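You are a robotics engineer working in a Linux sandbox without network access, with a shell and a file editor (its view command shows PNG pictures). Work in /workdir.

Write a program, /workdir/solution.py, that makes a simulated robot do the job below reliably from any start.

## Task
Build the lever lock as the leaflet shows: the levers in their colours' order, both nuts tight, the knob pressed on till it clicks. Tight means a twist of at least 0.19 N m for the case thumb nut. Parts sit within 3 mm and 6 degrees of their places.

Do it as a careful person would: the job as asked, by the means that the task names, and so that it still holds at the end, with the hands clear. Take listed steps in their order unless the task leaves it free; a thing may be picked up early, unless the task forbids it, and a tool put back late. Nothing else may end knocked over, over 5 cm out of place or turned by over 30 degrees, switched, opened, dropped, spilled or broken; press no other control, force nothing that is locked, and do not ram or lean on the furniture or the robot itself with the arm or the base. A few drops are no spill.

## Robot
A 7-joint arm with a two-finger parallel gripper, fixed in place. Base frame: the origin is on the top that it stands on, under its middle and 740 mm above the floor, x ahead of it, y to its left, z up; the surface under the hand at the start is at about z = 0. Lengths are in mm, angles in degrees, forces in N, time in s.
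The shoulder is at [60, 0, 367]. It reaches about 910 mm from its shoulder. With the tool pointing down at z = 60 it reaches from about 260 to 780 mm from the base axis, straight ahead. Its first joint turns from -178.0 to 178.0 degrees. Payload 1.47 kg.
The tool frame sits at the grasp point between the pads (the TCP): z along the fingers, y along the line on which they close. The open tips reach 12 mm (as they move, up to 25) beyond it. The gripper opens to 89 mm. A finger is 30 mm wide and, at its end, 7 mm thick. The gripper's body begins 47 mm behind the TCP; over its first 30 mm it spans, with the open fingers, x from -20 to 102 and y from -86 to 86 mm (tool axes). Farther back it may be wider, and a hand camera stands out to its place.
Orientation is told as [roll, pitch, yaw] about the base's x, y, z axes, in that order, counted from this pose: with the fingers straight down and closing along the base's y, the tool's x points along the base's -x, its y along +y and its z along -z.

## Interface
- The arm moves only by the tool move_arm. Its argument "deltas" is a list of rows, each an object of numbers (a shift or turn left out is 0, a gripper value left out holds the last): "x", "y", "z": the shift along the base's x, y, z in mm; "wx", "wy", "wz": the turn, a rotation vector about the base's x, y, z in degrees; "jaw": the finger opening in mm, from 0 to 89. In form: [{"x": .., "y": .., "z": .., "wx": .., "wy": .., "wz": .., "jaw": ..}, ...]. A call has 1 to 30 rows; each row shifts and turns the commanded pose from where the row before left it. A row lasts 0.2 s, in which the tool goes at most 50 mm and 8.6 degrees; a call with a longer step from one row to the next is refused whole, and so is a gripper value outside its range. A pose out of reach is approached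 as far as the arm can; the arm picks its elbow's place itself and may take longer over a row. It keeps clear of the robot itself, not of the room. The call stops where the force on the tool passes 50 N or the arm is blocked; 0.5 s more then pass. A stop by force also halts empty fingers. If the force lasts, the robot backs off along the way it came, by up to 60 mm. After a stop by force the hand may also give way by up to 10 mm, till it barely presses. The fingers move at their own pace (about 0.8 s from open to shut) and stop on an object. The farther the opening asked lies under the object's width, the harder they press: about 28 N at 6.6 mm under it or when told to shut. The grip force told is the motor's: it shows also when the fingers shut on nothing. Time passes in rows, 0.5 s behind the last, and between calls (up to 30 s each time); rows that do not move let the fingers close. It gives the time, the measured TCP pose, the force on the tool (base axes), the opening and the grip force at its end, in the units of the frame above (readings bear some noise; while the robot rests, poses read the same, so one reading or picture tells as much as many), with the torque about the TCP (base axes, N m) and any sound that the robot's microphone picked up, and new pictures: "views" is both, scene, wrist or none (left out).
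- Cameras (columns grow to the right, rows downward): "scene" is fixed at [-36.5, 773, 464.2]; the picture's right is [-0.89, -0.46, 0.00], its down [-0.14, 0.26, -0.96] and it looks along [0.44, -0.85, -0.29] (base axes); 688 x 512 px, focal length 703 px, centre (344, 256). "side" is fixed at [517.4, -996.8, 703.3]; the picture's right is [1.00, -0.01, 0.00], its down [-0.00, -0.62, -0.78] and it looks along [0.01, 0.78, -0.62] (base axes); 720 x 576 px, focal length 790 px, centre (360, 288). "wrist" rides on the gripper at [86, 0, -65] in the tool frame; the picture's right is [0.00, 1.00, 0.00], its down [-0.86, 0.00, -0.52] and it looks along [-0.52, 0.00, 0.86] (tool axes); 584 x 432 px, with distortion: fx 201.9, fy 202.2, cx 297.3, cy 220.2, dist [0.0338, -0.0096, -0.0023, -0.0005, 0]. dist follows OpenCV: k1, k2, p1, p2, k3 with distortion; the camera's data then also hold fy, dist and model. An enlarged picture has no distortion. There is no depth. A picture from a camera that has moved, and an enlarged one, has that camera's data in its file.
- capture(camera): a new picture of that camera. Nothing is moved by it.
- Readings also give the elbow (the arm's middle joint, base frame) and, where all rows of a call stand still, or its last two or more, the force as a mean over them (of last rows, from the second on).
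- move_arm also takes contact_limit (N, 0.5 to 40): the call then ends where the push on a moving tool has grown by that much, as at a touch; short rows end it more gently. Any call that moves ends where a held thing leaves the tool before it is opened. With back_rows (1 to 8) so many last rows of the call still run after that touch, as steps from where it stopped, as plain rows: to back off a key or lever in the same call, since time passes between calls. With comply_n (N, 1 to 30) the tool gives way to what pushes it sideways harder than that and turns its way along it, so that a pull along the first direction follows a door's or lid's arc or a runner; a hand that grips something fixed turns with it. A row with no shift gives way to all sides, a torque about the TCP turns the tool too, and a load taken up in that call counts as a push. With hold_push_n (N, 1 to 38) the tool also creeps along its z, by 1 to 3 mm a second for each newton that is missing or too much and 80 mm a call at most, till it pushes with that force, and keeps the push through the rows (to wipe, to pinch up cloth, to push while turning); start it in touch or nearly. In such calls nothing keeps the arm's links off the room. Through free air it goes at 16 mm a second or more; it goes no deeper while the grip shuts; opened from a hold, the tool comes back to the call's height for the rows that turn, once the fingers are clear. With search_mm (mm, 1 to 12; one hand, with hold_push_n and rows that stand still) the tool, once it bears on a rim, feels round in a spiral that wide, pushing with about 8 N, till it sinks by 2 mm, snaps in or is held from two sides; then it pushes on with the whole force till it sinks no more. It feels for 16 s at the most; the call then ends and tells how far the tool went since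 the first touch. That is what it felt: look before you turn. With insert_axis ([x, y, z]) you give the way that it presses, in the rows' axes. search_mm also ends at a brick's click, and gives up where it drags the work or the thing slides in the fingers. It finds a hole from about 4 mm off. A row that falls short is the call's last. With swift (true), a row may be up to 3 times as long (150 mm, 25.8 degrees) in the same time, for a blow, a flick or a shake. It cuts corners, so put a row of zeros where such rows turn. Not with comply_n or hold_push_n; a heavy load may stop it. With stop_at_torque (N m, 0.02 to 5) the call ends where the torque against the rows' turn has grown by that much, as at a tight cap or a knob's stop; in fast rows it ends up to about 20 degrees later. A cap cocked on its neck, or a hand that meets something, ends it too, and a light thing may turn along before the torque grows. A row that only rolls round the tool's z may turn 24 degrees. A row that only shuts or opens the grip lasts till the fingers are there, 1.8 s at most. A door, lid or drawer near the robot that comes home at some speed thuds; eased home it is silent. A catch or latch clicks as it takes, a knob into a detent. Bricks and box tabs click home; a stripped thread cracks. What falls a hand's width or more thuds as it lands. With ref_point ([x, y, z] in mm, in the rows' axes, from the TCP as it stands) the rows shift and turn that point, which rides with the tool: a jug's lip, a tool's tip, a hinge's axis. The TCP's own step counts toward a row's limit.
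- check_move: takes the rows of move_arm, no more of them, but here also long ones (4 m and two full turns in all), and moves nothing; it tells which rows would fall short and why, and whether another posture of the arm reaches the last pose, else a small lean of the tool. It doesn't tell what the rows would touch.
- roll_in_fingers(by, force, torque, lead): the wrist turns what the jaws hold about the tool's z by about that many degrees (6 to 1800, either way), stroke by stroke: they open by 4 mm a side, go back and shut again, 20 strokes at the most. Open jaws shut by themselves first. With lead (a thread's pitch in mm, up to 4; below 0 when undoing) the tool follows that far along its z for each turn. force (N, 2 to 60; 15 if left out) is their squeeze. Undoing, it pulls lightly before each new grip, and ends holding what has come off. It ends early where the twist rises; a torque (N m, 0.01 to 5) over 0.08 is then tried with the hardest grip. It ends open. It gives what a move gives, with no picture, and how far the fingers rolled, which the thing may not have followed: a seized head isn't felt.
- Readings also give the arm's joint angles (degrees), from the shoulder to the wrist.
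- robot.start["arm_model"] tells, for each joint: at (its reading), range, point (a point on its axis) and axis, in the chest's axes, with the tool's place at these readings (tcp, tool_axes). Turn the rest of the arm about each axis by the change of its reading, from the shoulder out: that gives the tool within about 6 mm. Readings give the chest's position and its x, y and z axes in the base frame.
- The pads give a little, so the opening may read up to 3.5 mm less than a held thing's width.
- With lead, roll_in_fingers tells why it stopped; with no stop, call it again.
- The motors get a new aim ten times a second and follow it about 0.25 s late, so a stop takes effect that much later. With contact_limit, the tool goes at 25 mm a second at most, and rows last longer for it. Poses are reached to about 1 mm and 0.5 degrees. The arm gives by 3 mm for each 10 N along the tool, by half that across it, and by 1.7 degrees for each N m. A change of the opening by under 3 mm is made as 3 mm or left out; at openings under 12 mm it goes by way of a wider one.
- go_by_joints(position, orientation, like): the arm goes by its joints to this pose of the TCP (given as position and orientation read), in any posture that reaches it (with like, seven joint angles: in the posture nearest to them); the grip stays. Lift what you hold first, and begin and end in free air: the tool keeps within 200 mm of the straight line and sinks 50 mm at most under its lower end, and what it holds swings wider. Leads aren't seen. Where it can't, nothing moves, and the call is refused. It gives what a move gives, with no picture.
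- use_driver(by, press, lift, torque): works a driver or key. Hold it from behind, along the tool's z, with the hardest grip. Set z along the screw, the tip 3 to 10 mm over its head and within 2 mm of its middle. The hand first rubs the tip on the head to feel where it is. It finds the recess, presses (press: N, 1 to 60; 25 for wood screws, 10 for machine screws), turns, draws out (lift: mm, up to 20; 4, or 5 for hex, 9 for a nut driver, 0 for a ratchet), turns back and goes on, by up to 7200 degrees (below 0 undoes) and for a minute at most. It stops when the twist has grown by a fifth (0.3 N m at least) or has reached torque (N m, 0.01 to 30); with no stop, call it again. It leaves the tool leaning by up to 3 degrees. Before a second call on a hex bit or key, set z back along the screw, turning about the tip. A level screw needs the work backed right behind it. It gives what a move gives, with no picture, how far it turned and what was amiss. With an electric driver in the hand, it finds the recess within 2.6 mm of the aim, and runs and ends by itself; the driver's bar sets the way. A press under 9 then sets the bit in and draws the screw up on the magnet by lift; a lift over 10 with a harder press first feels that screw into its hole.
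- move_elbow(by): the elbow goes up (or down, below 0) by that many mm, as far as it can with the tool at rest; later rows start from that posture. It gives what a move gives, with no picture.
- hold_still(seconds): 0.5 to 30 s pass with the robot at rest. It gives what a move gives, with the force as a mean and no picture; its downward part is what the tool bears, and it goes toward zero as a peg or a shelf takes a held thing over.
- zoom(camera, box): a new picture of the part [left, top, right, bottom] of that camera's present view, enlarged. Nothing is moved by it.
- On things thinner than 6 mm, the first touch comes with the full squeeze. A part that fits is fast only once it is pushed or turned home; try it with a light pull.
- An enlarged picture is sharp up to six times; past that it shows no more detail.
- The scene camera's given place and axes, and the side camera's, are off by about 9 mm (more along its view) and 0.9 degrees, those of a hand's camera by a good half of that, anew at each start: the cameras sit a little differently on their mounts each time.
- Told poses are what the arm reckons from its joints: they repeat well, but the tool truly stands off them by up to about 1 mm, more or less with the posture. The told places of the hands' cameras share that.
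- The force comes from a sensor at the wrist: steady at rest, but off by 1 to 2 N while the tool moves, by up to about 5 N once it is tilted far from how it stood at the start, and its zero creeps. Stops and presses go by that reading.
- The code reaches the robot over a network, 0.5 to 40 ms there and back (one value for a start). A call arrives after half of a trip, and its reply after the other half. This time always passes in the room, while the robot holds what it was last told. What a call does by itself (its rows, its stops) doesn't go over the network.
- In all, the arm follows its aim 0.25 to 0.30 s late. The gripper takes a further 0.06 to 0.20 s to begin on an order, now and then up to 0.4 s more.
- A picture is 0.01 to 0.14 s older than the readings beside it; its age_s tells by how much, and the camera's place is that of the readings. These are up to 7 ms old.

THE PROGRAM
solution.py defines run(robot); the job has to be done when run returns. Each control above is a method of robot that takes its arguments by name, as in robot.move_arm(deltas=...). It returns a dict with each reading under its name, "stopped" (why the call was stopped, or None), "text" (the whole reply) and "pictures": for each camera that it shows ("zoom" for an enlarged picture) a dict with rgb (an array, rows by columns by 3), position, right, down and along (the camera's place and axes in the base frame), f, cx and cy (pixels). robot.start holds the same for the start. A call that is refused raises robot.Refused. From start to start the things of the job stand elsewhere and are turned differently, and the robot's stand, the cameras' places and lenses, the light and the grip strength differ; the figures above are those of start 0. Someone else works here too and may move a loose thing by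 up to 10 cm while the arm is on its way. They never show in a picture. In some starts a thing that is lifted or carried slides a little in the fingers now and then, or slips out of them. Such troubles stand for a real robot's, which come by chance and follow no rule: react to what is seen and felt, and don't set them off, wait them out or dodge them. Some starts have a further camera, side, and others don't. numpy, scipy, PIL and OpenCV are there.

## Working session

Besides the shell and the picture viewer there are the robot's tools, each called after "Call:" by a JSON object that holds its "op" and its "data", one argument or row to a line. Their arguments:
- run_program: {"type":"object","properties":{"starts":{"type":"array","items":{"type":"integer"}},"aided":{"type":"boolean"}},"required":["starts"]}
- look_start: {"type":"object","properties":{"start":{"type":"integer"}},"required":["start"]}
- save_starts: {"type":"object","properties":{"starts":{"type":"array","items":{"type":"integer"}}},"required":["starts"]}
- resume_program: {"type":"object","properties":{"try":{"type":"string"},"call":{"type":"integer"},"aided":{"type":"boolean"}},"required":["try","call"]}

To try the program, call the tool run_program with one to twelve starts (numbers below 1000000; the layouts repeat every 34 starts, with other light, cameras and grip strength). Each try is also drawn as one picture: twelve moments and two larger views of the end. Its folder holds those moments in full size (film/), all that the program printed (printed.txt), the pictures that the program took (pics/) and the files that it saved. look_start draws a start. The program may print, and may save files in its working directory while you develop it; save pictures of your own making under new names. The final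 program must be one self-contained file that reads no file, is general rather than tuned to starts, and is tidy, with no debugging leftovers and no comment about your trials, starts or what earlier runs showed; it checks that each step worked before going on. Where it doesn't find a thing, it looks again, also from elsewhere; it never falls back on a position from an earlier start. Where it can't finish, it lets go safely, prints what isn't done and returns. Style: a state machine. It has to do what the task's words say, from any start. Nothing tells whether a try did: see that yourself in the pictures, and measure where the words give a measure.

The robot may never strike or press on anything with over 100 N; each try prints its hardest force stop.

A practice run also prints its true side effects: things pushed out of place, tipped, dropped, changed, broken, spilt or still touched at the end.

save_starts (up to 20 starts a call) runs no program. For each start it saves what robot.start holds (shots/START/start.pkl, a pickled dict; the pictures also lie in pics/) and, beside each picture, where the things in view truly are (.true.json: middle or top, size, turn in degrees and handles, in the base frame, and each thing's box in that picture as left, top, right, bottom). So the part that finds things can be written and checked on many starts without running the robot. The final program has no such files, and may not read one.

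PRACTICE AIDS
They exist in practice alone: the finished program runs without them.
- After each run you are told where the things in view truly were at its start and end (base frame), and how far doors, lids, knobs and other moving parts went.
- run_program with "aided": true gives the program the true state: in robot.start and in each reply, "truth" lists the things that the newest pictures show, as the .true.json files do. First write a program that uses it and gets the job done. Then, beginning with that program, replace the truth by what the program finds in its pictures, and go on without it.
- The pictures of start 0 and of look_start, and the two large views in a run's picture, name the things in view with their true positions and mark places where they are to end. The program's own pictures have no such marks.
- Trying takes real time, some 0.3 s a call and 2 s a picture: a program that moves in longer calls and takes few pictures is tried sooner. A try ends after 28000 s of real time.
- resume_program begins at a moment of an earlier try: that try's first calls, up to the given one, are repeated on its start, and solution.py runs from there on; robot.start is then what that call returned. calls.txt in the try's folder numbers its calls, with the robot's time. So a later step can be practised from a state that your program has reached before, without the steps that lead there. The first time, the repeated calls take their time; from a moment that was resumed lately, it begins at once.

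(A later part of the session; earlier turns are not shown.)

```bash
cd /workdir && cat src/j_job.py
```

```text
# ------------------------------------------------------------------------------------------------ the job

TRIES = 8                   # how often one part may be begun
SURVEY = ((-170, 10), (-150, -200), (60, -210), (60, 10), (290, 0), (290, -190))
NUT_WIDTH = NUT.handles[0].width
SNUG, TIGHT = 0.09, 0.19    # twists in N m: of a nut that has come down on the cover, and of a tight one
PUSHES = (8, 14, 20, 26, 32, 38, 38)    # in N, on the knob
STROKES = 26                # the half turns that a nut may take
FAILURES = 20               # how many steps may fail in all


class Job(Worker):
    """The state machine: each state does one step, checks it and returns the next state."""

    def __init__(self, robot):
        super().__init__(robot)
        self.plan = self.planner = None
        self.surveys = self.tries = self.failures = self.strokes = 0
        self.snug = False       # whether the nut in work has come down on the cover
        self.idle_twist = 0.0   # what the wrist reads with the fingers free
        self.mirages = []       # bodies that a close look did not bear out

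    def start(self):
        """Draws the hand in, away from whatever may stand around, and turns it to the middle of its range."""
        arm = self.arm
        at = polar(arm.aim)
        at[3] += 360 * round((arm.reading["joint angles"][6] - at[3]) / 360)
        inside = np.r_[np.clip(at[0], -70, 10), 370, 300, at[3], 0, 0]
        way = np.vstack([np.linspace(at, inside, 4), np.linspace(inside, inside * (1, 1, 1, 0, 0, 0), 5)])
        arm.move(*(from_polar(*at) for at in way))
        arm.raise_elbow()
        return self.find_case

    def find_case(self):
        arm = self.arm
        for azimuth in (-10, -40, 20):
            way = np.linspace(polar(arm.aim), (azimuth, 360, 300, 0, 0, -25), 4)
            arm.move(*(from_polar(*at) for at in way), jaw=WIDE_OPEN, rest=2)
            spots = [apply(shift(SHOULDER[0]) @ turn(z=azimuth), spot) for spot in lattice((350, 560), (-280, 0, 280), (0,))]
            views = [arm.zoom(spot, 130) for spot in spots]
            relief = Relief([views], (250, -450), (750, 450), np.eye(4))
            for pose in relief.search(CASE, UP, (MAT_TOP,), 3):
                fit = refine(Body(CASE, pose), views, spread=(5, 5, 10, 1, 1, 4), reach=5, slack=0.4)
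                if fit.score > 0.3 and fit.seen > 300:
                    self.kit = arm.chain.kit = fit.pose
                    return self.calibrate
        raise Failure("the lock case was not found")

    def calibrate(self):
        """Looks at the case from many sides to learn where it stands and how the camera sits on the hand."""
        eyes, cases, miss = [], [], np.inf
        for roll, lean in ((0, 0), (45, 18), (135, 0), (90, -16), (-45, 18), (-135, 0), (-90, 18), (0, -16)):
            point = apply(self.kit, (10, 0, 45))
            if self.face(point, (210,), lambda at, sight: abs(at[3] - roll) + 2 * abs(at[5] + lean)) is None:
                continue
            view = self.arm.zoom(apply(self.kit, lattice((-70, 100), (-55, 55), (50,))), 2)
            fit = max((refine(Body(CASE, self.kit), [view], spread=(6, 6, 6, 1, 1, 1), reach=reach, most=2000)
                       for reach in (2, 5, 12)), key=lambda fit: fit.score)
            if fit.score > 0.3:
                eyes.append(view.pose @ inverse(self.arm.mount))
                cases.append(eyes[-1] @ inverse(view.pose) @ fit.pose)
                self.arm.mount, self.kit, miss = calibrated(eyes, cases)
        if len(eyes) < 4 or miss > 0.5:
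            self.kit, self.arm.mount = None, np.eye(4)
            raise Failure("the views of the case do not agree")
        return self.survey

    def survey(self):
        """Looks over the whole work place, each time from other spots, and finds all the loose parts."""
        aside = apply(turn(z=140 * self.surveys), (45 * min(self.surveys, 2), 0, 0))
        spots = [aside + (x, y, 0) for x, y in SURVEY]
        stations = [views for spot in spots if (views := self.overview(apply(self.kit, spot)))]
        loose = [part for part in self.parts if not part.done]
        fixed = self.bodies()[:2] + [part.body for part in self.parts if part.done]
        sightings = sight_parts(loose, stations, fixed, self.kit, self.surveys > 0)
        self.surveys += 1
        for part in loose:
            part.pose = None
        self.identify(loose, sightings, stations)
        return self.next_part

    def identify(self, loose, sightings, stations):
        """Takes the best sightings that do not get in each other's way; looks closer at the doubtful ones."""
        doubts = 0
        for kind, fit in sightings:
            body = Body(kind.shape, fit.pose)
            part = next((part for part in loose if part.kind is kind and part.pose is None), None)
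            if part is None or any(body.clashes(other) for other in self.bodies()):
                continue
            if any(other.shape is body.shape and norm(other.middle - body.middle) < 8 for other in self.mirages):
                continue
            if fit.score < SURE:
                doubts += 1
                if doubts > 12:
                    break
                fit, _ = self.examine(kind, fit.pose, self.bodies())
                if fit.score < LIKELY:
                    self.mirages.append(body)
                    continue
            part.pose = fit.pose
        sort_levers([part for part in loose if part.kind is LEVER], stations)

    def next_part(self):
        part = next((part for part in self.parts if not part.done), None)
        if part is None:
            return self.finish
        self.tries = self.tries + 1 if part is self.part else 0
        self.part = part
        if self.tries >= TRIES or self.failures >= FAILURES:
            return self.finish
        return self.survey if part.pose is None else self.inspect

    def inspect(self):
        part = self.part
        fit, views = self.examine(part.kind, part.pose, self.bodies(part))
        if fit.score < LIKELY or (part.kind is LEVER and colour_of(fit.pose, views) not in part.name):
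            return self.survey
        part.pose = fit.pose
        if norm(part.body.middle - self.kit[:3, 3]) < 130:
            self.check_kit(part.body.middle)
        if part.sits(self.kit):
            return self.seated
        if part.fast:
            raise Failure(f"the {part.name} is fast but does not sit as it should")
        self.planner = Planner(self.arm.chain, self.kit, self.bodies(part), part)
        return self.choose_grip

    def choose_grip(self):
        """Plans to take the part to its seat or, where no grip does for that, to set it down more handily."""
        self.plan = self.planner.to_seat()
        if self.plan is None or self.plan.cost > 5:
            self.plan = self.planner.to_table() or self.plan
        if self.plan is None or len(self.planner.refused) > 8:
            raise Failure(f"no grip was found for the {self.part.name}")
        if self.plan.seating and self.part.kind is NUT:
            spin = polar(self.plan.target @ self.plan.grip)[3] - polar(self.on_nut())[3]
            self.plan = self.plan._replace(target=self.plan.target @ turn(z=spin))
        return self.approach

    def approach(self):
        """Goes over the part and looks whether it still lies as it did."""
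        arm, part, plan = self.arm, self.part, self.plan
        grip, end = part.pose @ plan.grip, plan.target @ plan.grip
        points, terrain = hand_points(round(plan.opening)), self.overall()
        hover = withdrawn(grip, 25)
        hover = raised(hover, max(terrain.lifts([hover], points)[0, -1] + 10, 0))
        onward = [withdrawn(grip, 25), grip] + self.route(grip, end, terrain, points)
        if not self.travel(hover, onward, plan.opening):
            self.planner.refused.append(grip)
            return self.choose_grip
        view = arm.zoom(part.body.hull, 6)
        fit = refine(part.body, [view], self.bodies(part), (0.7, 0.7, 0.3, 0.3, 0.3, 1.5), reach=2)
        if fit.score < 0.7 * LIKELY:
            return self.next_part
        part.pose = fit.pose
        return self.pick

    def pick(self):
        arm, part, plan = self.arm, self.part, self.plan
        grip = part.pose @ plan.grip
        if self.grope(withdrawn(grip, 25), 4, 5) and not self.grope(grip, 3, 2.5):
            arm.move(withdrawn(arm.aim, 0.7))
        if norm(grip[:3, 3] - arm.tool[:3, 3]) > 2.5:
            raise Failure(f"the fingers met something on their way to the {part.name}")
        arm.grip(0)
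        if not -4 < arm.opening - plan.width < 1.5:
            raise Failure(f"the fingers did not close on the {part.name}")
        self.held, self.held_width = inverse(arm.tool) @ part.pose, plan.width
        return self.lift

    def lift(self):
        rise = self.planner.around.lifts([self.arm.aim], self.outline())[0, -3]
        if not self.grope(raised(self.arm.aim, np.clip(rise, 0, 60) + 12), 25, 5):
            self.held = None
            raise Failure(f"the {self.part.name} is stuck")
        self.check_hold()
        return self.carry

    def carry(self):
        """Brings the part over the place where it is to go."""
        target = self.plan.target @ inverse(self.held)
        hover = raised(target, self.overall().lifts([target], self.outline())[0, -1] + 10)
        if not self.travel(hover, [target]):
            raise Failure(f"the {self.part.name} cannot be brought to its place")
        return self.insert if self.plan.seating else self.set_down

    def set_down(self):
        self.check_hold()
        target = self.plan.target @ inverse(self.held)
        if self.grope(raised(target, 8), 4, 5):
            self.grope(raised(target, -2))
        return self.release

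    def insert(self):
        """Lowers the part into its seat; where it is held up, tries again a little aside."""
        arm, part, target = self.arm, self.part, self.plan.target
        seat, terrain = inverse(self.kit) @ target, Terrain(self.kit, self.bodies(part), target[:3, 3])
        hand = hand_points(round(self.plan.width + RELEASE_SPARE))
        self.check_hold()
        arm.clicked = False
        for aside in SEARCH:
            goal = target @ inverse(self.held)
            entry = max(terrain.lifts([goal], self.outline())[0, -4], 0) + 2.5
            if arm.aim[2, 3] < goal[2, 3] + entry:
                self.grope(raised(arm.aim, goal[2, 3] + entry - arm.aim[2, 3]), 15, 4)
            self.grope(raised(goal, entry), 4, 5)
            self.check_hold()
            goal = target @ inverse(self.held)
            fall = np.clip(terrain.lifts([goal], hand)[0, 2] + 0.8, -1, part.kind.drop)
            goal = self.check_kit(target[:3, 3]) @ shift(*aside) @ seat @ inverse(self.held)
            arm.settle(raised(goal, entry))
            self.grope(raised(goal, fall), 2.5)
            if arm.tool[2, 3] - goal[2, 3] < max(fall, 0) + 1.8 + part.kind.proud:
                return self.start_thread if part.kind is NUT else self.release
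        raise Failure(f"the {part.name} does not go into its seat")

    def release(self):
        arm, part = self.arm, self.part
        part.pose, self.held = arm.tool @ self.held, None
        self.let_go(self.plan.width)
        if self.plan.seating:
            return self.verify
        part.pose = at_rest(part.body)
        return self.next_part

    def open_fingers(self, width, spare):
        """Opens the fingers beyond a part's width, as far as there is room."""
        arm = self.arm
        terrain = Terrain(self.kit, self.bodies(self.part), arm.tool[:3, 3], 150)
        openings = [min(round(width + more), WIDE_OPEN) for more in np.linspace(spare, RELEASE_SPARE, 6)]
        roomy = [opening for opening in openings if terrain.room([arm.tool], hand_points(opening), -1.5)[0] >= 1]
        arm.grip(max((roomy + openings[-1:])[0], 12))

    def let_go(self, width):
        self.open_fingers(width, 12)
        self.grope(withdrawn(self.arm.aim, 25), 8, 5)
        self.arm.move(raised(self.arm.aim, 25), rest=2)

    def verify(self):
        """Looks whether the part sits in its seat."""
        part = self.part
        seated = Body(part.kind.shape, part.kind.nearest(self.kit @ part.seat, part.pose))
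        fit = fit_in_seat(seated, [self.arm.zoom(seated.hull, 10)], self.bodies(part))
        part.pose = fit.pose
        return self.seated if fit.score > LIKELY and part.sits(self.kit) else self.next_part

    def seated(self):
        part = self.part
        if part.kind.proud and not part.fast:
            return self.reach_nut if part.kind is NUT else self.press
        part.done = True
        return self.next_part

    def on_nut(self, turned=0.0, height=0.0):
        """The tool's pose at a nut's stud, so far into a half turn whose ends are clear of the cover's boss."""
        azimuth, radius, seat = polar(self.kit @ self.part.seat @ DOWN)[:3]
        roll = np.clip((azimuth - heading(self.kit[:3, 0])) % 180 - 180, -150, -30)
        return from_polar(azimuth, radius, seat + 4.5 + tip_reach(NUT_WIDTH) + height, roll + turned)

    def start_thread(self):
        """Gives the nut half a turn about its own axis under a light push, so that the thread takes."""
        arm, axis = self.arm, (self.arm.tool @ self.held)[:3, 3]
        arm.move(*(nudged(arm.aim, np.r_[np.zeros(5), -angle], axis) for angle in span(30, 180, 30)), hold_push_n=3)
        arm.aim = arm.tool
        self.part.pose, self.held, self.strokes, self.snug = arm.tool @ self.held, None, 0, False
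        return self.regrip

    def reach_nut(self):
        if not self.travel(self.on_nut(0, 30), [self.on_nut(), self.on_nut(90), self.on_nut(180)], NUT_WIDTH + 7):
            raise Failure(f"the {self.part.name} is out of reach")
        self.strokes, self.snug = 0, False
        return self.regrip

    def regrip(self):
        """Opens the fingers, turns them back above the cover's boss and takes the nut anew."""
        arm = self.arm
        self.strokes += 1
        if self.strokes > STROKES:
            raise Failure(f"the {self.part.name} does not get tight")
        self.open_fingers(NUT_WIDTH, 7)
        turned = wrapped(polar(arm.aim)[3] - polar(self.on_nut(90))[3]) + 90
        arm.move(self.on_nut(turned, 10), rest=0)
        arm.roll(-turned, jaw=NUT_WIDTH + 7)
        if not self.grope(self.on_nut(), 4, 5):
            raise Failure(f"the fingers met something on their way to the {self.part.name}")
        self.idle_twist = arm.twist
        arm.grip(0)
        if not -4 < arm.opening - NUT_WIDTH < 1.5:
            raise Failure(f"the fingers did not close on the {self.part.name}")
        return self.tighten if self.snug else self.screw

    def screw(self):
        """Runs the nut down by half a turn, or till it is snug."""
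        self.snug = not self.arm.roll(180, stop_at_torque=SNUG)
        return self.regrip

    def tighten(self):
        """Turns the nut as hard as the grip allows, then feels in small steps whether that is tight."""
        arm, twists = self.arm, []
        arm.roll(35, swing=4, rest=0)
        for _ in range(25):
            arm.roll(2, rest=0)
            twists.append(arm.twist - self.idle_twist)
            if twists[-1] > TIGHT + max(0.08 - 0.004 * len(twists), 0.02):
                self.part.fast = True
                self.let_go(NUT_WIDTH)
                return self.verify
        self.snug = max(twists) > SNUG
        return self.regrip

    def press(self):
        """Presses on the knob with the shut fingers, harder and harder, till it clicks."""
        arm, knob = self.arm, self.part
        top = rigid(place=apply(knob.pose, 2 * knob.kind.shape.middle)) @ DOWN
        azimuth, radius, height = polar(top)[:3]
        touch = from_polar(azimuth, radius, height + tip_reach(0), np.clip(polar(arm.aim)[3], -90, 90))
        if not self.travel(raised(touch, 20), [touch], 0):
            raise Failure("the knob is out of reach")
        if self.grope(raised(touch, -4)):
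            raise Failure("the fingers did not meet the knob")
        for push in PUSHES:
            drift = (touch - arm.tool)[:2, 3]
            arm.move(shift(*drift) @ arm.aim, stride=1, rest=8, hold_push_n=push)
            if arm.clicked:
                break
        arm.move(raised(arm.aim, 50), stride=8, rest=2)
        arm.aim = arm.tool
        knob.fast = arm.clicked
        return self.verify if knob.fast else self.next_part

    def recover(self):
        """Frees the hand after a step that failed."""
        arm, part = self.arm, self.part
        if self.kit is None:
            return self.start
        if self.held is not None and self.holding():
            return self.park
        dropped, self.held = self.held is not None, None
        if dropped:
            part.pose = None
        elif part is not None:
            self.let_go(arm.opening if self.plan is None else self.plan.width)
        return self.next_part

    def park(self):
        """Takes a part that will not go where it should to a free spot, to grip it anew."""
        arm = self.arm
        self.grope(raised(arm.aim, max(self.overall().lifts([arm.aim], self.outline())[0, -1], 0)), 25, 5)
        body, spot = Body(self.part.kind.shape, arm.tool @ self.held), self.planner.free_spot()
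        swing = turn(z=heading(spot - SHOULDER) - heading(body.middle - SHOULDER))
        foot = np.r_[body.middle[:2], body.hull[:, 2].min()]
        self.plan = self.plan._replace(target=shift(*spot) @ swing @ shift(*-foot) @ body.pose, seating=False)
        return self.carry

    def finish(self):
        """Puts down what the fingers still hold, right where they are, and takes the hand clear."""
        arm = self.arm
        if self.held is not None and self.holding():
            arm.move(raised(arm.aim, -150), stride=4, contact_limit=3)
            self.let_go(self.held_width)
        arm.move(raised(arm.aim, np.clip(260 - arm.aim[2, 3], 0, 100)))
        return self.report

    def report(self):
        missing = [part.name for part in self.parts if not part.done]
        print("Not done: " + ", ".join(missing) if missing else "The lock is built.")

    def after(self, failure):
        """The state that follows on a failure."""
        print(f"Trouble: {failure}")
        self.failures += 1
        beyond = self.failures - FAILURES
        return self.recover if beyond <= 0 else self.finish if beyond == 1 else self.report


SEARCH = [(0, 0)] * 2 + [apply(turn(z=angle), (radius, 0, 0))[:2] for radius, count in ((0.6, 6), (1.2, 8))
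                         for angle in np.arange(count) * 360 / count]


def run(robot):
    job = Job(robot)
    state = job.start
    while state:
        try:
            state = state()
        except (Failure, robot.Refused) as failure:
            state = job.after(failure)
```

```bash
cd /workdir && cat src/c_models.py src/g_find.py
```

```text
# ----------------------------------------------------------------------------------------------- the kit
# The kit's frame has its origin on the table under the middle of the case. The bolts point along its x.

MAT_TOP, BASE_TOP, FLOOR, WALL_TOP, STUD_TOP = 11.0, 29.0, 33.0, 61.0, 75.0
MAT = (-302, 336, -153, 144)
LEAFLET_FOOT, LEAFLET_LEAN = 176, 24
SHELF_FRONT, SHELF_BOTTOM = 170, 668        # the shelf on the wall behind the leaflet
PIVOT, SPINDLE_AXIS, KEY_AXIS, STUDS = (-20, -24), (-42, 34), (14, 4), ((52, 5), (-58, -30))
ON_EDGE = turn(x=90)


def keyhole(x, y, radius, slot, end):
    angle = np.degrees(np.arcsin(slot / radius))
    return arc(x, y, radius, angle - 180, 180 - angle) + [(end, y + slot), (end, y - slot)]


def case_shape():
    x, y = 71.5, 54.5
    walls = [(75, -38), (x, -38), (x, -y), (-x, -y), (-x, y), (x, y), (x, 45), (75, 45),
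             (75, 58), (-75, 58), (-75, -58), (75, -58)]
    post = [(0, FLOOR), (5, FLOOR), (5, WALL_TOP), (3, WALL_TOP), (3, STUD_TOP - 2), (2, STUD_TOP), (0, STUD_TOP)]
    guides = ((-12.7, 25.8), (-12.7, 42.2), (-49.3, 14), (-34.7, 14))
    return Shape(Prism(walls, FLOOR, WALL_TOP), block(x, 75, -10, 23, FLOOR, WALL_TOP),
                 block(-75, 75, -58, 58, BASE_TOP, FLOOR, 0.3), block(-87, 119, -68.5, 68.5, MAT_TOP, BASE_TOP, 0.2),
                 tube(*SPINDLE_AXIS, 10.5, 12.85, FLOOR, 37.8), tube(*KEY_AXIS, 9.6, 11.9, FLOOR, 36.8),
                 block(4.4, 8.9, 2.65, 5.35, FLOOR, 36.8), pin(*PIVOT, 3, FLOOR, 60.6, 1.5, 2.6),
                 *(pin(*at, 2.5, FLOOR, 45.1, 1.3, 2) for at in guides), *(Lathe(post, *at) for at in STUDS),
                 *(pin(100, side, 3, BASE_TOP, 59, 1.5, 3) for side in (-30, 30)))


def holders_shape():
    """The wooden strips and blocks that are fixed to the mat."""
    strips = [block(x - 3, x + 3, y - 10, y + 10, MAT_TOP, 19) for x in (-261, -221) for y in span(-121, 111, 58)]
    strips += [block(-164, -134, y - 3, y + 3, MAT_TOP, 18) for y in (-105, -29.5)]
    strips += [block(x - 3, x + 3, 25, 115, MAT_TOP, 19) for x in (193, 283)]
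    blocks = [Prism(rectangle(34, 58, -132, -108), MAT_TOP, 31, [rectangle(41.4, 50.6, -124.6, -115.4)]),
              Prism(rectangle(89, 123, -132, -108), MAT_TOP, 31, [keyhole(111, -120, 4.3, 2.3, 96)])]
    return Shape(*strips, *blocks, cell=1.0)


def dead_bolt_shape():
    return Shape(Prism(rectangle(-62, 24, -13, 13), 0, 4, [rectangle(-51.6, -36.1, -3.6, 3.6, 1.5)]),
                 block(24, 62, -13, 13, 0, 18), pin(-4, 0, 2.5, 4, 26, 1.3, 2.5))


def lever_shape():
    outline = arc(0, 0, 10, 100, 260) + [(20, -14)] + arc(56, -10, 4, 270, 360) + arc(56, 10, 4, 0, 90) + [(20, 14)]
    return Shape(Prism(outline, 0, 3, [arc(0, 0, 3.55), rectangle(28, 34.5, -7, 7), rectangle(40.8, 47.4, -7, 7)]))


def follower_shape():
    return Shape(Prism(arc(0, 0, 10), 0, 27, [rectangle(-4.46, 4.46, -4.46, 4.46)]),
                 block(-3.9, 3.9, -26, -9.2, 4.3, 10.8))


def curtain_shape():
    outer, inner = np.degrees(np.arcsin([2.3 / 9, 2.3 / 4.3]))
    return Shape(Prism(arc(0, 0, 9, outer - 180, 180 - outer) + arc(0, 0, 4.3, 180 - inner, inner - 180), 0, 24))


def latch_shape():
    head = [(23.2, 0), (55, 0), (55, 3.6), (44, 18), (23.2, 18)]
    return Shape(block(-55, -49, -12, 12, 0, 10), block(-49, 23.2, -5, 5, 0, 10), Prism(head, -10, 10, frame=ON_EDGE))


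def keep_shape():
    outline = [(15, -58), (15, 58), (-15, 58), (-15, 48), (1.2, 48), (1.2, -41), (-15, -41), (-15, -58)]
    return Shape(Prism(outline, 0, 32, [arc(8, side, 3.5) for side in (-30, 30)]), block(-15, 1.2, -41, 48, 27, 32))


def cover_shape():
    slot = keyhole(*KEY_AXIS, 4.3, 2.3, -1)
    holes = [arc(*at, 3.5) for at in STUDS] + [arc(*SPINDLE_AXIS, 6.5)]
    return Shape(Prism(rectangle(-10, 26, -8, 16, 10), 4, 15, [slot]),
                 clear=[Prism(rectangle(-75, 75, -58, 58), 0, 4, holes, trust=0.4)])


def nut_shape():
    return Shape(Lathe([(3.7, 0), (7.4, 0), (7.4, 3), (11.6, 3), (12.3, 3.8), (12.3, 12.2), (11.6, 13), (3.7, 13),
                        (3.4, 12.5), (3.4, 0.5)]))


def spindle_shape():
    return Shape(block(-3.9, 3.9, -3.9, 3.9, 0, 35), pin(0, 0, 5.7, 35, 59, 4.5, 3))


def knob_shape():
    under = [(23 * np.cos(a) ** 0.81, 32 - 12.6 * np.sin(a) ** 0.52) for a in np.radians(np.arange(60, 0, -7.5))]
    dome = [(23 * np.cos(a) ** 0.56, 32 + 12 * np.sin(a) ** 0.85) for a in np.radians(np.arange(0, 90, 7.5))]
    return Shape(Lathe([(6.2, 0), (14, 0), (14, 2), (9, 5), (9, 18), *under, *dome, (0, 44), (0, 24), (6.2, 24)]))


def key_shape():
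    return Shape(pin(0, 0, 3.55, 0, 57, 3.55, 0.01), Prism(arc(0, 70, 14), -3, 3, [arc(0, 70, 6.5)], frame=ON_EDGE),
                 block(-13.5, -3, -1.5, 1.5, 5, 19, 0))


CASE, HOLDERS = case_shape(), holders_shape()


@dataclass(eq=False)
class Handle:
    """Two opposite faces for the fingers, which close along the y of one of the frames."""
    width: float
    across: tuple               # the faces' extent along the frame's x
    up: tuple                   # and along its z
    frames: tuple = (np.eye(4),)
    depths: tuple = ()          # heights to try for the pads' lowest corner, where even steps will not do


@dataclass(eq=False)
class Kind:
    """What is known of a sort of part before it is seen."""
    shape: Shape
    mass: float                 # in g
    handles: tuple
    rests: tuple                # the directions, in the part's frame, that may point up as it lies around
    homes: tuple = ()           # its poses in the kit's holders
    twins: tuple = (np.eye(4),)     # the turns that change nothing
    likes: tuple = ()           # the turns that change little in its looks
    drop: float = 0.0           # how far above its seat it may be let go
    proud: float = 0.0          # how far above its seat it comes to rest until it is screwed or pressed home

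    def nearest(self, pose, other):
        """Of the poses that are the same as this one, the one that is turned least from another."""
        return min((pose @ twin for twin in self.twins), key=lambda same: norm(step_between(same, other)[3:]))


def leaning(*turns):
    return tuple(turn(*by)[2, :3] for by in turns)


def spins(step, end=360):
    return tuple(turn(z=angle) for angle in range(0, end, step))


def about(height, *turns):
    return tuple(shift(z=height) @ by @ shift(z=-height) for by in turns)


ROUND, FLIP, ACROSS = spins(15, 180), turn(x=180), turn(z=90)
UP, OVER, SIDES = (EZ,), (-EZ,), (EY, -EY)
DEAD_BOLT = Kind(dead_bolt_shape(), 210,
                 (Handle(26, (-60, 60), (0, 4), depths=(-2, 0.7)), Handle(26, (24, 62), (0, 18)),
                  Handle(18, (24, 62), (-13, 13), (shift(z=9) @ ON_EDGE,))),
                 UP + SIDES + leaning((0, 6), (0, -6), (0, 173)), (shift(-149, -83, 18) @ ACROSS,), drop=7)
LEVER = Kind(lever_shape(), 35, (Handle(28, (42, 57), (0, 3), depths=(-7, -5, -3, -1.5, 0.5)),), UP,
             tuple(shift(-276, y, 19) for y in span(-121, 111, 58)), drop=7)
FOLLOWER = Kind(follower_shape(), 65, (Handle(20, (0, 0), (0, 27), ROUND),),
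                UP + OVER + (-EY, unit((1, 0.25, 0)), unit((-1, 0.25, 0))), likes=about(13.5, turn(y=180)), drop=1)
CURTAIN = Kind(curtain_shape(), 36, (Handle(18, (0, 0), (0, 24), ROUND),), UP + SIDES + (EX, -EX),
               twins=about(12, np.eye(4), FLIP), likes=spins(24)[1:], drop=1)
LATCH = Kind(latch_shape(), 150,
             (Handle(10, (-49, 23), (0, 10), depths=(0.7, 2, 4)), Handle(20, (24, 47), (0, 18)),
              Handle(18, (24, 44), (-10, 10), (shift(z=9) @ ON_EDGE,))),
             UP + SIDES + leaning((0, 186)), drop=6)
KEEP = Kind(keep_shape(), 400,
            (Handle(30, (-56, 56), (27, 32), (ACROSS,)), Handle(13.8, (-22, 22), (0, 26), (shift(8.1) @ ACROSS,)),
             Handle(32, (-22, 22), (1.2, 15), (shift(z=16) @ turn(y=90) @ ACROSS,)),
             Handle(5, (-22, 22), (-15, 0), (shift(z=29.5) @ turn(y=90) @ ACROSS,))),
            UP + OVER + (EX, -EX) + leaning((11, 0), (-11, 0)),
            likes=about(16, *(turn(y=y) @ turn(z=z) for y in (0, 90, 180, 270) for z in (0, 180)))[1:], drop=14)
COVER = Kind(cover_shape(), 120, (Handle(24, (0, 16), (4, 15), (shift(y=4),), (4.8, 6)),), UP, (shift(238, 70, 19),))
NUT = Kind(nut_shape(), 48, (Handle(24.6, (0, 0), (4, 12), ROUND),),
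           UP + OVER + leaning((30, 0), (50, 0), (90, 0), (150, 0)), twins=spins(30),
           likes=about(8, FLIP) + about(6.5, FLIP), proud=6.5)
SPINDLE = Kind(spindle_shape(), 36, (Handle(11.4, (0, 0), (37, 56), ROUND),), (EX,), (shift(46, -120, 11),),
               twins=spins(90), likes=spins(22, 88)[1:])
KNOB = Kind(knob_shape(), 330, (Handle(46, (0, 0), (29, 33), ROUND),), UP + OVER + leaning((71, 0)), twins=spins(30),
            proud=2)
KEY = Kind(key_shape(), 45, (Handle(6, (-11, 11), (59, 81)), Handle(28, (-3, 3), (68, 72), (ACROSS,))), SIDES,
           (shift(111, -120, 11),))
PAINTS = {"red": (0.64, 0.19, 0.17), "yellow": (0.48, 0.39, 0.13), "green": (0.21, 0.53, 0.26),
          "blue": (0.18, 0.28, 0.54), "white": (0.36, 0.33, 0.31)}      # the levers from the bottom up


@dataclass(eq=False)
class Part:
    name: str
    kind: Kind
    seat: np.ndarray            # in the kit's frame
    pose: np.ndarray = None     # where it was last known to be
    fast: bool = False          # screwed or pressed home
    done: bool = False

    @property
    def body(self):
        return Body(self.kind.shape, self.pose)

    def sits(self, kit):
        """Whether it is in its seat or, if it has yet to be made fast, on its way there."""
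        kind = self.kind
        step = step_between(kind.nearest(kit @ self.seat, self.pose), self.pose, kind.shape.middle)
        if kind.proud:
            return norm(step[:2]) < 2.5 and -2 < step[2] < 2 + (not self.fast) * kind.proud and norm(step[3:5]) < 5
        return norm(step[:2]) < 1.6 and abs(step[2]) < 1.2 and norm(step[3:5]) < 3 and abs(step[5]) < 4.5


def parts_list():
    """The parts in the leaflet's order."""
    levers = [Part(f"{colour} lever", LEVER, shift(*PIVOT, FLOOR + 4 + 3 * i)) for i, colour in enumerate(PAINTS)]
    nuts = [Part(f"{which} nut", NUT, shift(*at, WALL_TOP + 5)) for which, at in zip(("first", "second"), STUDS)]
    return [Part("dead bolt", DEAD_BOLT, shift(28, PIVOT[1], FLOOR)), *levers,
            Part("follower", FOLLOWER, shift(*SPINDLE_AXIS, FLOOR)), Part("curtain", CURTAIN, shift(*KEY_AXIS, FLOOR)),
            Part("latch bolt", LATCH, shift(33, SPINDLE_AXIS[1], FLOOR)), Part("keep", KEEP, shift(92, 0, BASE_TOP)),
            Part("cover", COVER, shift(z=WALL_TOP)), *nuts, Part("spindle", SPINDLE, shift(*SPINDLE_AXIS, FLOOR)),
            Part("knob", KNOB, shift(*SPINDLE_AXIS, FLOOR + 35)), Part("key", KEY, shift(*KEY_AXIS, FLOOR))]


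# ----------------------------------------------------------------------------------------- finding things

BINS = 8                    # edge directions told apart in the coarse search
SURE, LIKELY = 0.5, 0.4     # the scores from which a part counts as seen: from afar, and from close by
WORK_PLACE = (((-320, -340), (450, 165)), ((-420, -420), (520, 175)))     # searched at first, and thoroughly


class Relief:
    """The evidence for level edges at any height over a patch of the table, fused from several viewpoints."""
    CELL, LAYER, BORDER = 1.5, 3.0, 70

    def __init__(self, stations, low, high, frame):
        self.frame, self.low = frame, np.array(low, float) - self.BORDER * self.CELL
        self.size = ((np.array(high) - low) / self.CELL).astype(int) + 2 * self.BORDER
        self.grounds = [self.ground(views) for views in stations]
        self.layers = {}

    def ground(self, views):
        """A station's edges as they fall on the table, by direction, and where it saw the table."""
        spots = self.low + (lattice(*map(np.arange, 2 * self.size)) - 0.5) * self.CELL / 2
        spots = apply(self.frame, lift(spots)).reshape(*2 * self.size, 3)
        maps, seen = np.zeros((BINS, *self.size), np.float32), np.zeros(self.size, np.float32)
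        for view in views:
            pixels = view.project(spots)
            free = cv2.erode(sample(view.unscreened, pixels), np.ones((3, 3)))
            y, x, width, height = (np.array(cv2.boundingRect(free)) + 1) // 2
            if min(width, height) < 8:
                continue
            fine = np.s_[2 * x:2 * (x + height - 1), 2 * y:2 * (y + width - 1)]
            coarse = np.s_[x:x + height - 1, y:y + width - 1]
            gy, gx = slopes_of(sample(cv2.GaussianBlur(view.rgb, (0, 0), 0.6), pixels[fine]), 0.5)
            xx, xy, yy = (np.einsum("ijk,ijk->ij", a, b) * free[fine] for a, b in ((gx, gx), (gx, gy), (gy, gy)))
            for number, angle in enumerate(np.arange(BINS) * np.pi / BINS):
                c, s = float(np.cos(angle)), float(np.sin(angle))
                across = np.abs(c * c * xx + 2 * c * s * xy + s * s * yy)
                strength = np.maximum(np.sqrt(across) - 1.2 * np.sqrt(np.abs(xx + yy - across)) - 1, 0)
                strength = cv2.dilate(strength / (strength + 10), np.ones((3, 3)))
                strength = cv2.GaussianBlur(strength, (0, 0), 1.2)[::2, ::2]
                maps[number][coarse] = np.maximum(maps[number][coarse], strength)
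            seen[coarse] = np.maximum(seen[coarse], free[fine][::2, ::2])
        maps = [m - 0.7 * cv2.blur(m, (9, 9)) for m in maps]
        return undo(self.frame, views[0].eye), np.dstack(maps + [seen])

    def layer(self, number):
        if number not in self.layers:
            total = 0
            for eye, ground in self.grounds:
                scale = eye[2] / (eye[2] - number * self.LAYER)
                x, y = (eye[:2] - self.low) / self.CELL * (1 - scale)
                total = total + cv2.warpAffine(ground, np.array([[scale, 0, y], [0, scale, x]]), tuple(self.size[::-1]),
                                               flags=cv2.INTER_LINEAR | cv2.WARP_INVERSE_MAP)
            mean = total[..., :BINS] / np.maximum(total[..., BINS:], min(1.5, len(self.grounds)))
            self.layers[number] = np.ascontiguousarray(np.int16(300 * mean).transpose(2, 0, 1))
        return self.layers[number]

    def search(self, shape, rests, levels, count):
        """The poses, resting at one of the levels, at which a shape's outline from above matches best."""
        width, height = self.size - 2 * self.BORDER
        best, poses = np.zeros((width, height), np.int32), []
        for up in rests:
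            pose = aligning(up + 1e-4 * EY, EZ) @ shift(*-shape.middle)
            pose = shift(z=-apply(pose, shape.hull)[:, 2].min()) @ pose
            points, along, weight = shape.contour(undo(pose, 2000 * EZ))
            weight = evened(weight, along @ pose[:3, :3].T)
            chosen = np.searchsorted(np.cumsum(weight), (np.arange(64) + 0.5) / 64 * weight.sum())
            points, along = apply(pose, points[chosen]), along[chosen] @ pose[:3, :3].T
            for yaw in span(0, 360, min(30, np.degrees(3.5 / norm(points[:, :2]).max())))[:-1]:
                cells = np.int32(np.round(apply(turn(z=yaw), points)[:, :2] / self.CELL)) + self.BORDER
                bins = np.int32(np.round((heading(along.T) + yaw + 90) / 180 * BINS)) % BINS
                for level in levels:
                    layers = np.int32(np.round((points[:, 2] + level) / self.LAYER))
                    score = np.zeros((width, height), np.int16)
                    for (x, y), number, direction in zip(np.clip(cells, 0, 2 * self.BORDER), layers, bins):
                        score += self.layer(number)[direction, x:x + width, y:y + height]
                    np.maximum(best, (np.int32(score) << 14) + len(poses), out=best)
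                    poses.append(shift(z=level) @ turn(z=yaw) @ pose)
        for _ in range(count):
            x, y = np.unravel_index(best.argmax(), best.shape)
            if best[x, y] <= 0:
                return
            place = self.low + (np.array([x, y]) + self.BORDER) * self.CELL
            yield self.frame @ shift(*place) @ poses[best[x, y] % (1 << 14)]
            cv2.circle(best, (int(y), int(x)), int(max(0.4 * shape.radius, 9) / self.CELL), 0, -1)


def showing(stations, body):
    """Of each station, the fewest views that show all that it saw of a body."""
    views = []
    for station in stations:
        shown = np.array([view.shows(view.project(body.hull)) for view in station])
        for _ in range(2):
            best = shown.sum(1).argmax()
            if shown[best].mean() > 0.1:
                views.append(station[best])
                shown &= ~shown[best]
    return views


def at_rest(body):
    """The pose in which a body comes to lie if it is let go on a level top."""
    up = body.pose[:3, :3] @ body.shape.settled(body.pose[2, :3])
    pose = nudged(body.pose, np.r_[0, 0, 0, rotation_vector(aligning(up, EZ))], body.middle)
    return shift(z=body.hull[:, 2].min() - apply(pose, body.shape.hull)[:, 2].min()) @ pose


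def best_fit(kind, guesses, views, others, kit, slack):
    """The best fit of a part near any of the guesses or their look-alikes; it favours one that lies flat."""
    terrain = Terrain(kit, others, apply(guesses[0], kind.shape.middle), kind.shape.radius + 45, 1.5)

    def fitted(pose, reach, spread=(3, 3, 3, 10, 10, 10)):
        fit = refine(Body(kind.shape, pose), views, others, spread, reach=reach, slack=slack, most=450)
        skin = apply(fit.pose, kind.shape.skin)
        sunk = (ground(kit, skin[:, 0], skin[:, 1], 2) - skin[:, 2]).max()
        afloat = terrain.lifts([np.eye(4)], skin)[0, 3]
        return fit._replace(score=fit.score * np.exp(-max(sunk - 1, -afloat - 1, 0) / (50 * slack)))

    def best(fits):
        most = max(fit.seen for fit in fits) + 1e-6
        return max(fits, key=lambda fit: fit.score * min(1.0, fit.seen / (0.6 * most)))

    fit = best([fitted(guess, 3.0) for guess in guesses])
    fit = best([fit] + [fitted(fit.pose @ like, 2.0) for like in kind.likes])
    up = min(kind.rests, key=lambda up: angle_between(up, fit.pose[2, :3]))
    if np.abs(up).max() < 1 or angle_between(up, fit.pose[2, :3]) > 8:
        return fit
    upright = rotation_vector(aligning(fit.pose[:3, :3] @ up, EZ))
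    flat = nudged(fit.pose, np.r_[0, 0, 0, upright], apply(fit.pose, kind.shape.middle))
    foot = apply(flat, kind.shape.hull)[:, 2].min() - kit[2, 3]
    level = min((0, MAT_TOP, *(home[2, 3] for home in kind.homes)), key=lambda level: abs(level - foot))
    if abs(level - foot) > 4:
        return fit
    flat = fitted(shift(z=level - foot) @ flat, 2.5, (3, 3, 0.3, 0.15, 0.15, 10))
    return flat if flat.score > fit.score - 0.04 else fit


def sight_parts(parts, stations, fixed, kit, thorough):
    """The fits of these parts' kinds that the views of a survey offer, the best first."""
    sightings, sure = [], []

    def note(kind, fit):
        sightings.append((kind, fit))
        body = Body(kind.shape, fit.pose)
        if fit.score > SURE + 0.05 and not any(body.clashes(other) for other in fixed + sure):
            sure.append(body)

    wanted = Counter(part.kind for part in parts)
    for kind in wanted:
        known = [part.pose for part in parts if part.kind is kind and part.pose is not None]
        for pose in [kit @ home for home in kind.homes] + known:
            body = Body(kind.shape, pose)
            fit = refine(body, showing(stations, body), fixed, (1, 1, 0.3, 0.2, 0.2, 3), reach=2, slack=0.3, most=450)
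            note(kind, fit._replace(score=1.2 * fit.score))
    relief = Relief(stations, *WORK_PLACE[thorough], kit)
    for kind, count in wanted.items():
        count -= sum(body.shape is kind.shape for body in sure)
        if count <= 0:
            continue
        levels = (0, MAT_TOP, *{home[2, 3] for home in kind.homes}) + thorough * (22, FLOOR, 42, 52, WALL_TOP + 4)
        found = (Body(kind.shape, pose) for pose in relief.search(kind.shape, kind.rests, levels, 60))
        for body in islice((body for body in found if not any(map(body.clashes, fixed + sure))), 4 + count):
            note(kind, best_fit(kind, [body.pose], showing(stations, body), fixed + sure, kit, 0.3))
    return sorted((pair for pair in sightings if pair[1].score > 0.25), key=lambda pair: -pair[1].score)


def paint_of(pose, views):
    """The shares of red, green and blue in the colour at a lever's round end."""
    spots = apply(pose, lattice(span(8, 19, 1), span(-6, 6, 1), (3,)))
    colours = [sample(view.rgb, view.project(spots)[None])[0] for view in views
               if view.shows(view.project(spots)).all() and not view.screens.hide(spots, view.eye).any()]
    colour = np.median(np.vstack(colours + [np.ones(3)]), axis=0) + 1
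    return colour / colour.sum()


def colour_of(pose, views):
    paint = paint_of(pose, views)
    return min(PAINTS, key=lambda name: norm(paint - PAINTS[name]))


def sort_levers(levers, stations):
    """Deals the poses found for levers out among the levers by their colours."""
    poses = [lever.pose for lever in levers if lever.pose is not None]
    seen = np.reshape([paint_of(pose, showing(stations, Body(LEVER.shape, pose))) for pose in poses], (-1, 1, 3))
    wanted = np.reshape([PAINTS[lever.name.split()[0]] for lever in levers], (-1, 3))
    for lever in levers:
        lever.pose = None
    for found, number in zip(*linear_sum_assignment(np.square(seen - wanted).sum(2))):
        levers[number].pose = poses[found]


def fit_in_hand(guess, view, others, tool):
    """Fits a held part: where it is expected, or else where it may have slid to between the pads."""
    fit = refine(guess, [view], others, (0.4, 0.5, 0.3, 1, 1, 2), tool, reach=1.4)
    slid = [refine(Body(guess.shape, pose), [view], others, (2, 0.5, 2, 1, 6, 3), tool, reach=3)
            for pose in (guess.pose, shift(z=-4) @ guess.pose)]
    slid = max(slid, key=lambda fit: fit.score)
    return slid if slid.score > fit.score + 0.06 else fit


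def fit_in_seat(seated, views, others):
    """Fits a part that has been let go at its seat: there, or else held up above it."""
    fit = refine(seated, views, others, (0.6, 0.6, 0.3, 0.5, 0.5, 3), reach=1.5)
    high = [refine(Body(seated.shape, shift(z=height) @ seated.pose), views, others, (1, 1, 2, 5, 5, 4), reach=3)
            for height in (0, 3, 6, 10)]
    high = max([fit] + [f for f in high if f.pose[2, 3] > seated.pose[2, 3] - 0.8], key=lambda fit: fit.score)
    return high if high.score > fit.score + 0.06 else fit


def calibrated(eyes, cases):
    """The camera's true mount and the kit's pose, from the case's poses as seen from the told camera poses."""
    corners = lattice((-75, 100), (-58, 58), (45,))
    seen = [undo(eye, apply(case, corners)) for eye, case in zip(eyes, cases)]
    first = shift(*cases[0][:2, 3]) @ turn(z=heading(cases[0][:3, 0]))

    def poses(x):
        return shift(*x[:3]) @ turn(*x[3:6]), first @ shift(*x[6:9]) @ turn(*x[9:])

    def misses(x):
        mount, kit = poses(x)
        rows = [(apply(eye @ mount, points) - apply(kit, corners)).ravel() / 0.5 for eye, points in zip(eyes, seen)]
        return np.r_[np.concatenate(rows), x / (8, 8, 8, 1, 1, 1, 99, 99, 0.3, 0.03, 0.03, 99)]

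    result = least_squares(misses, np.zeros(12), loss="soft_l1")
    return *poses(result.x), 0.5 * np.median(np.abs(result.fun))
```

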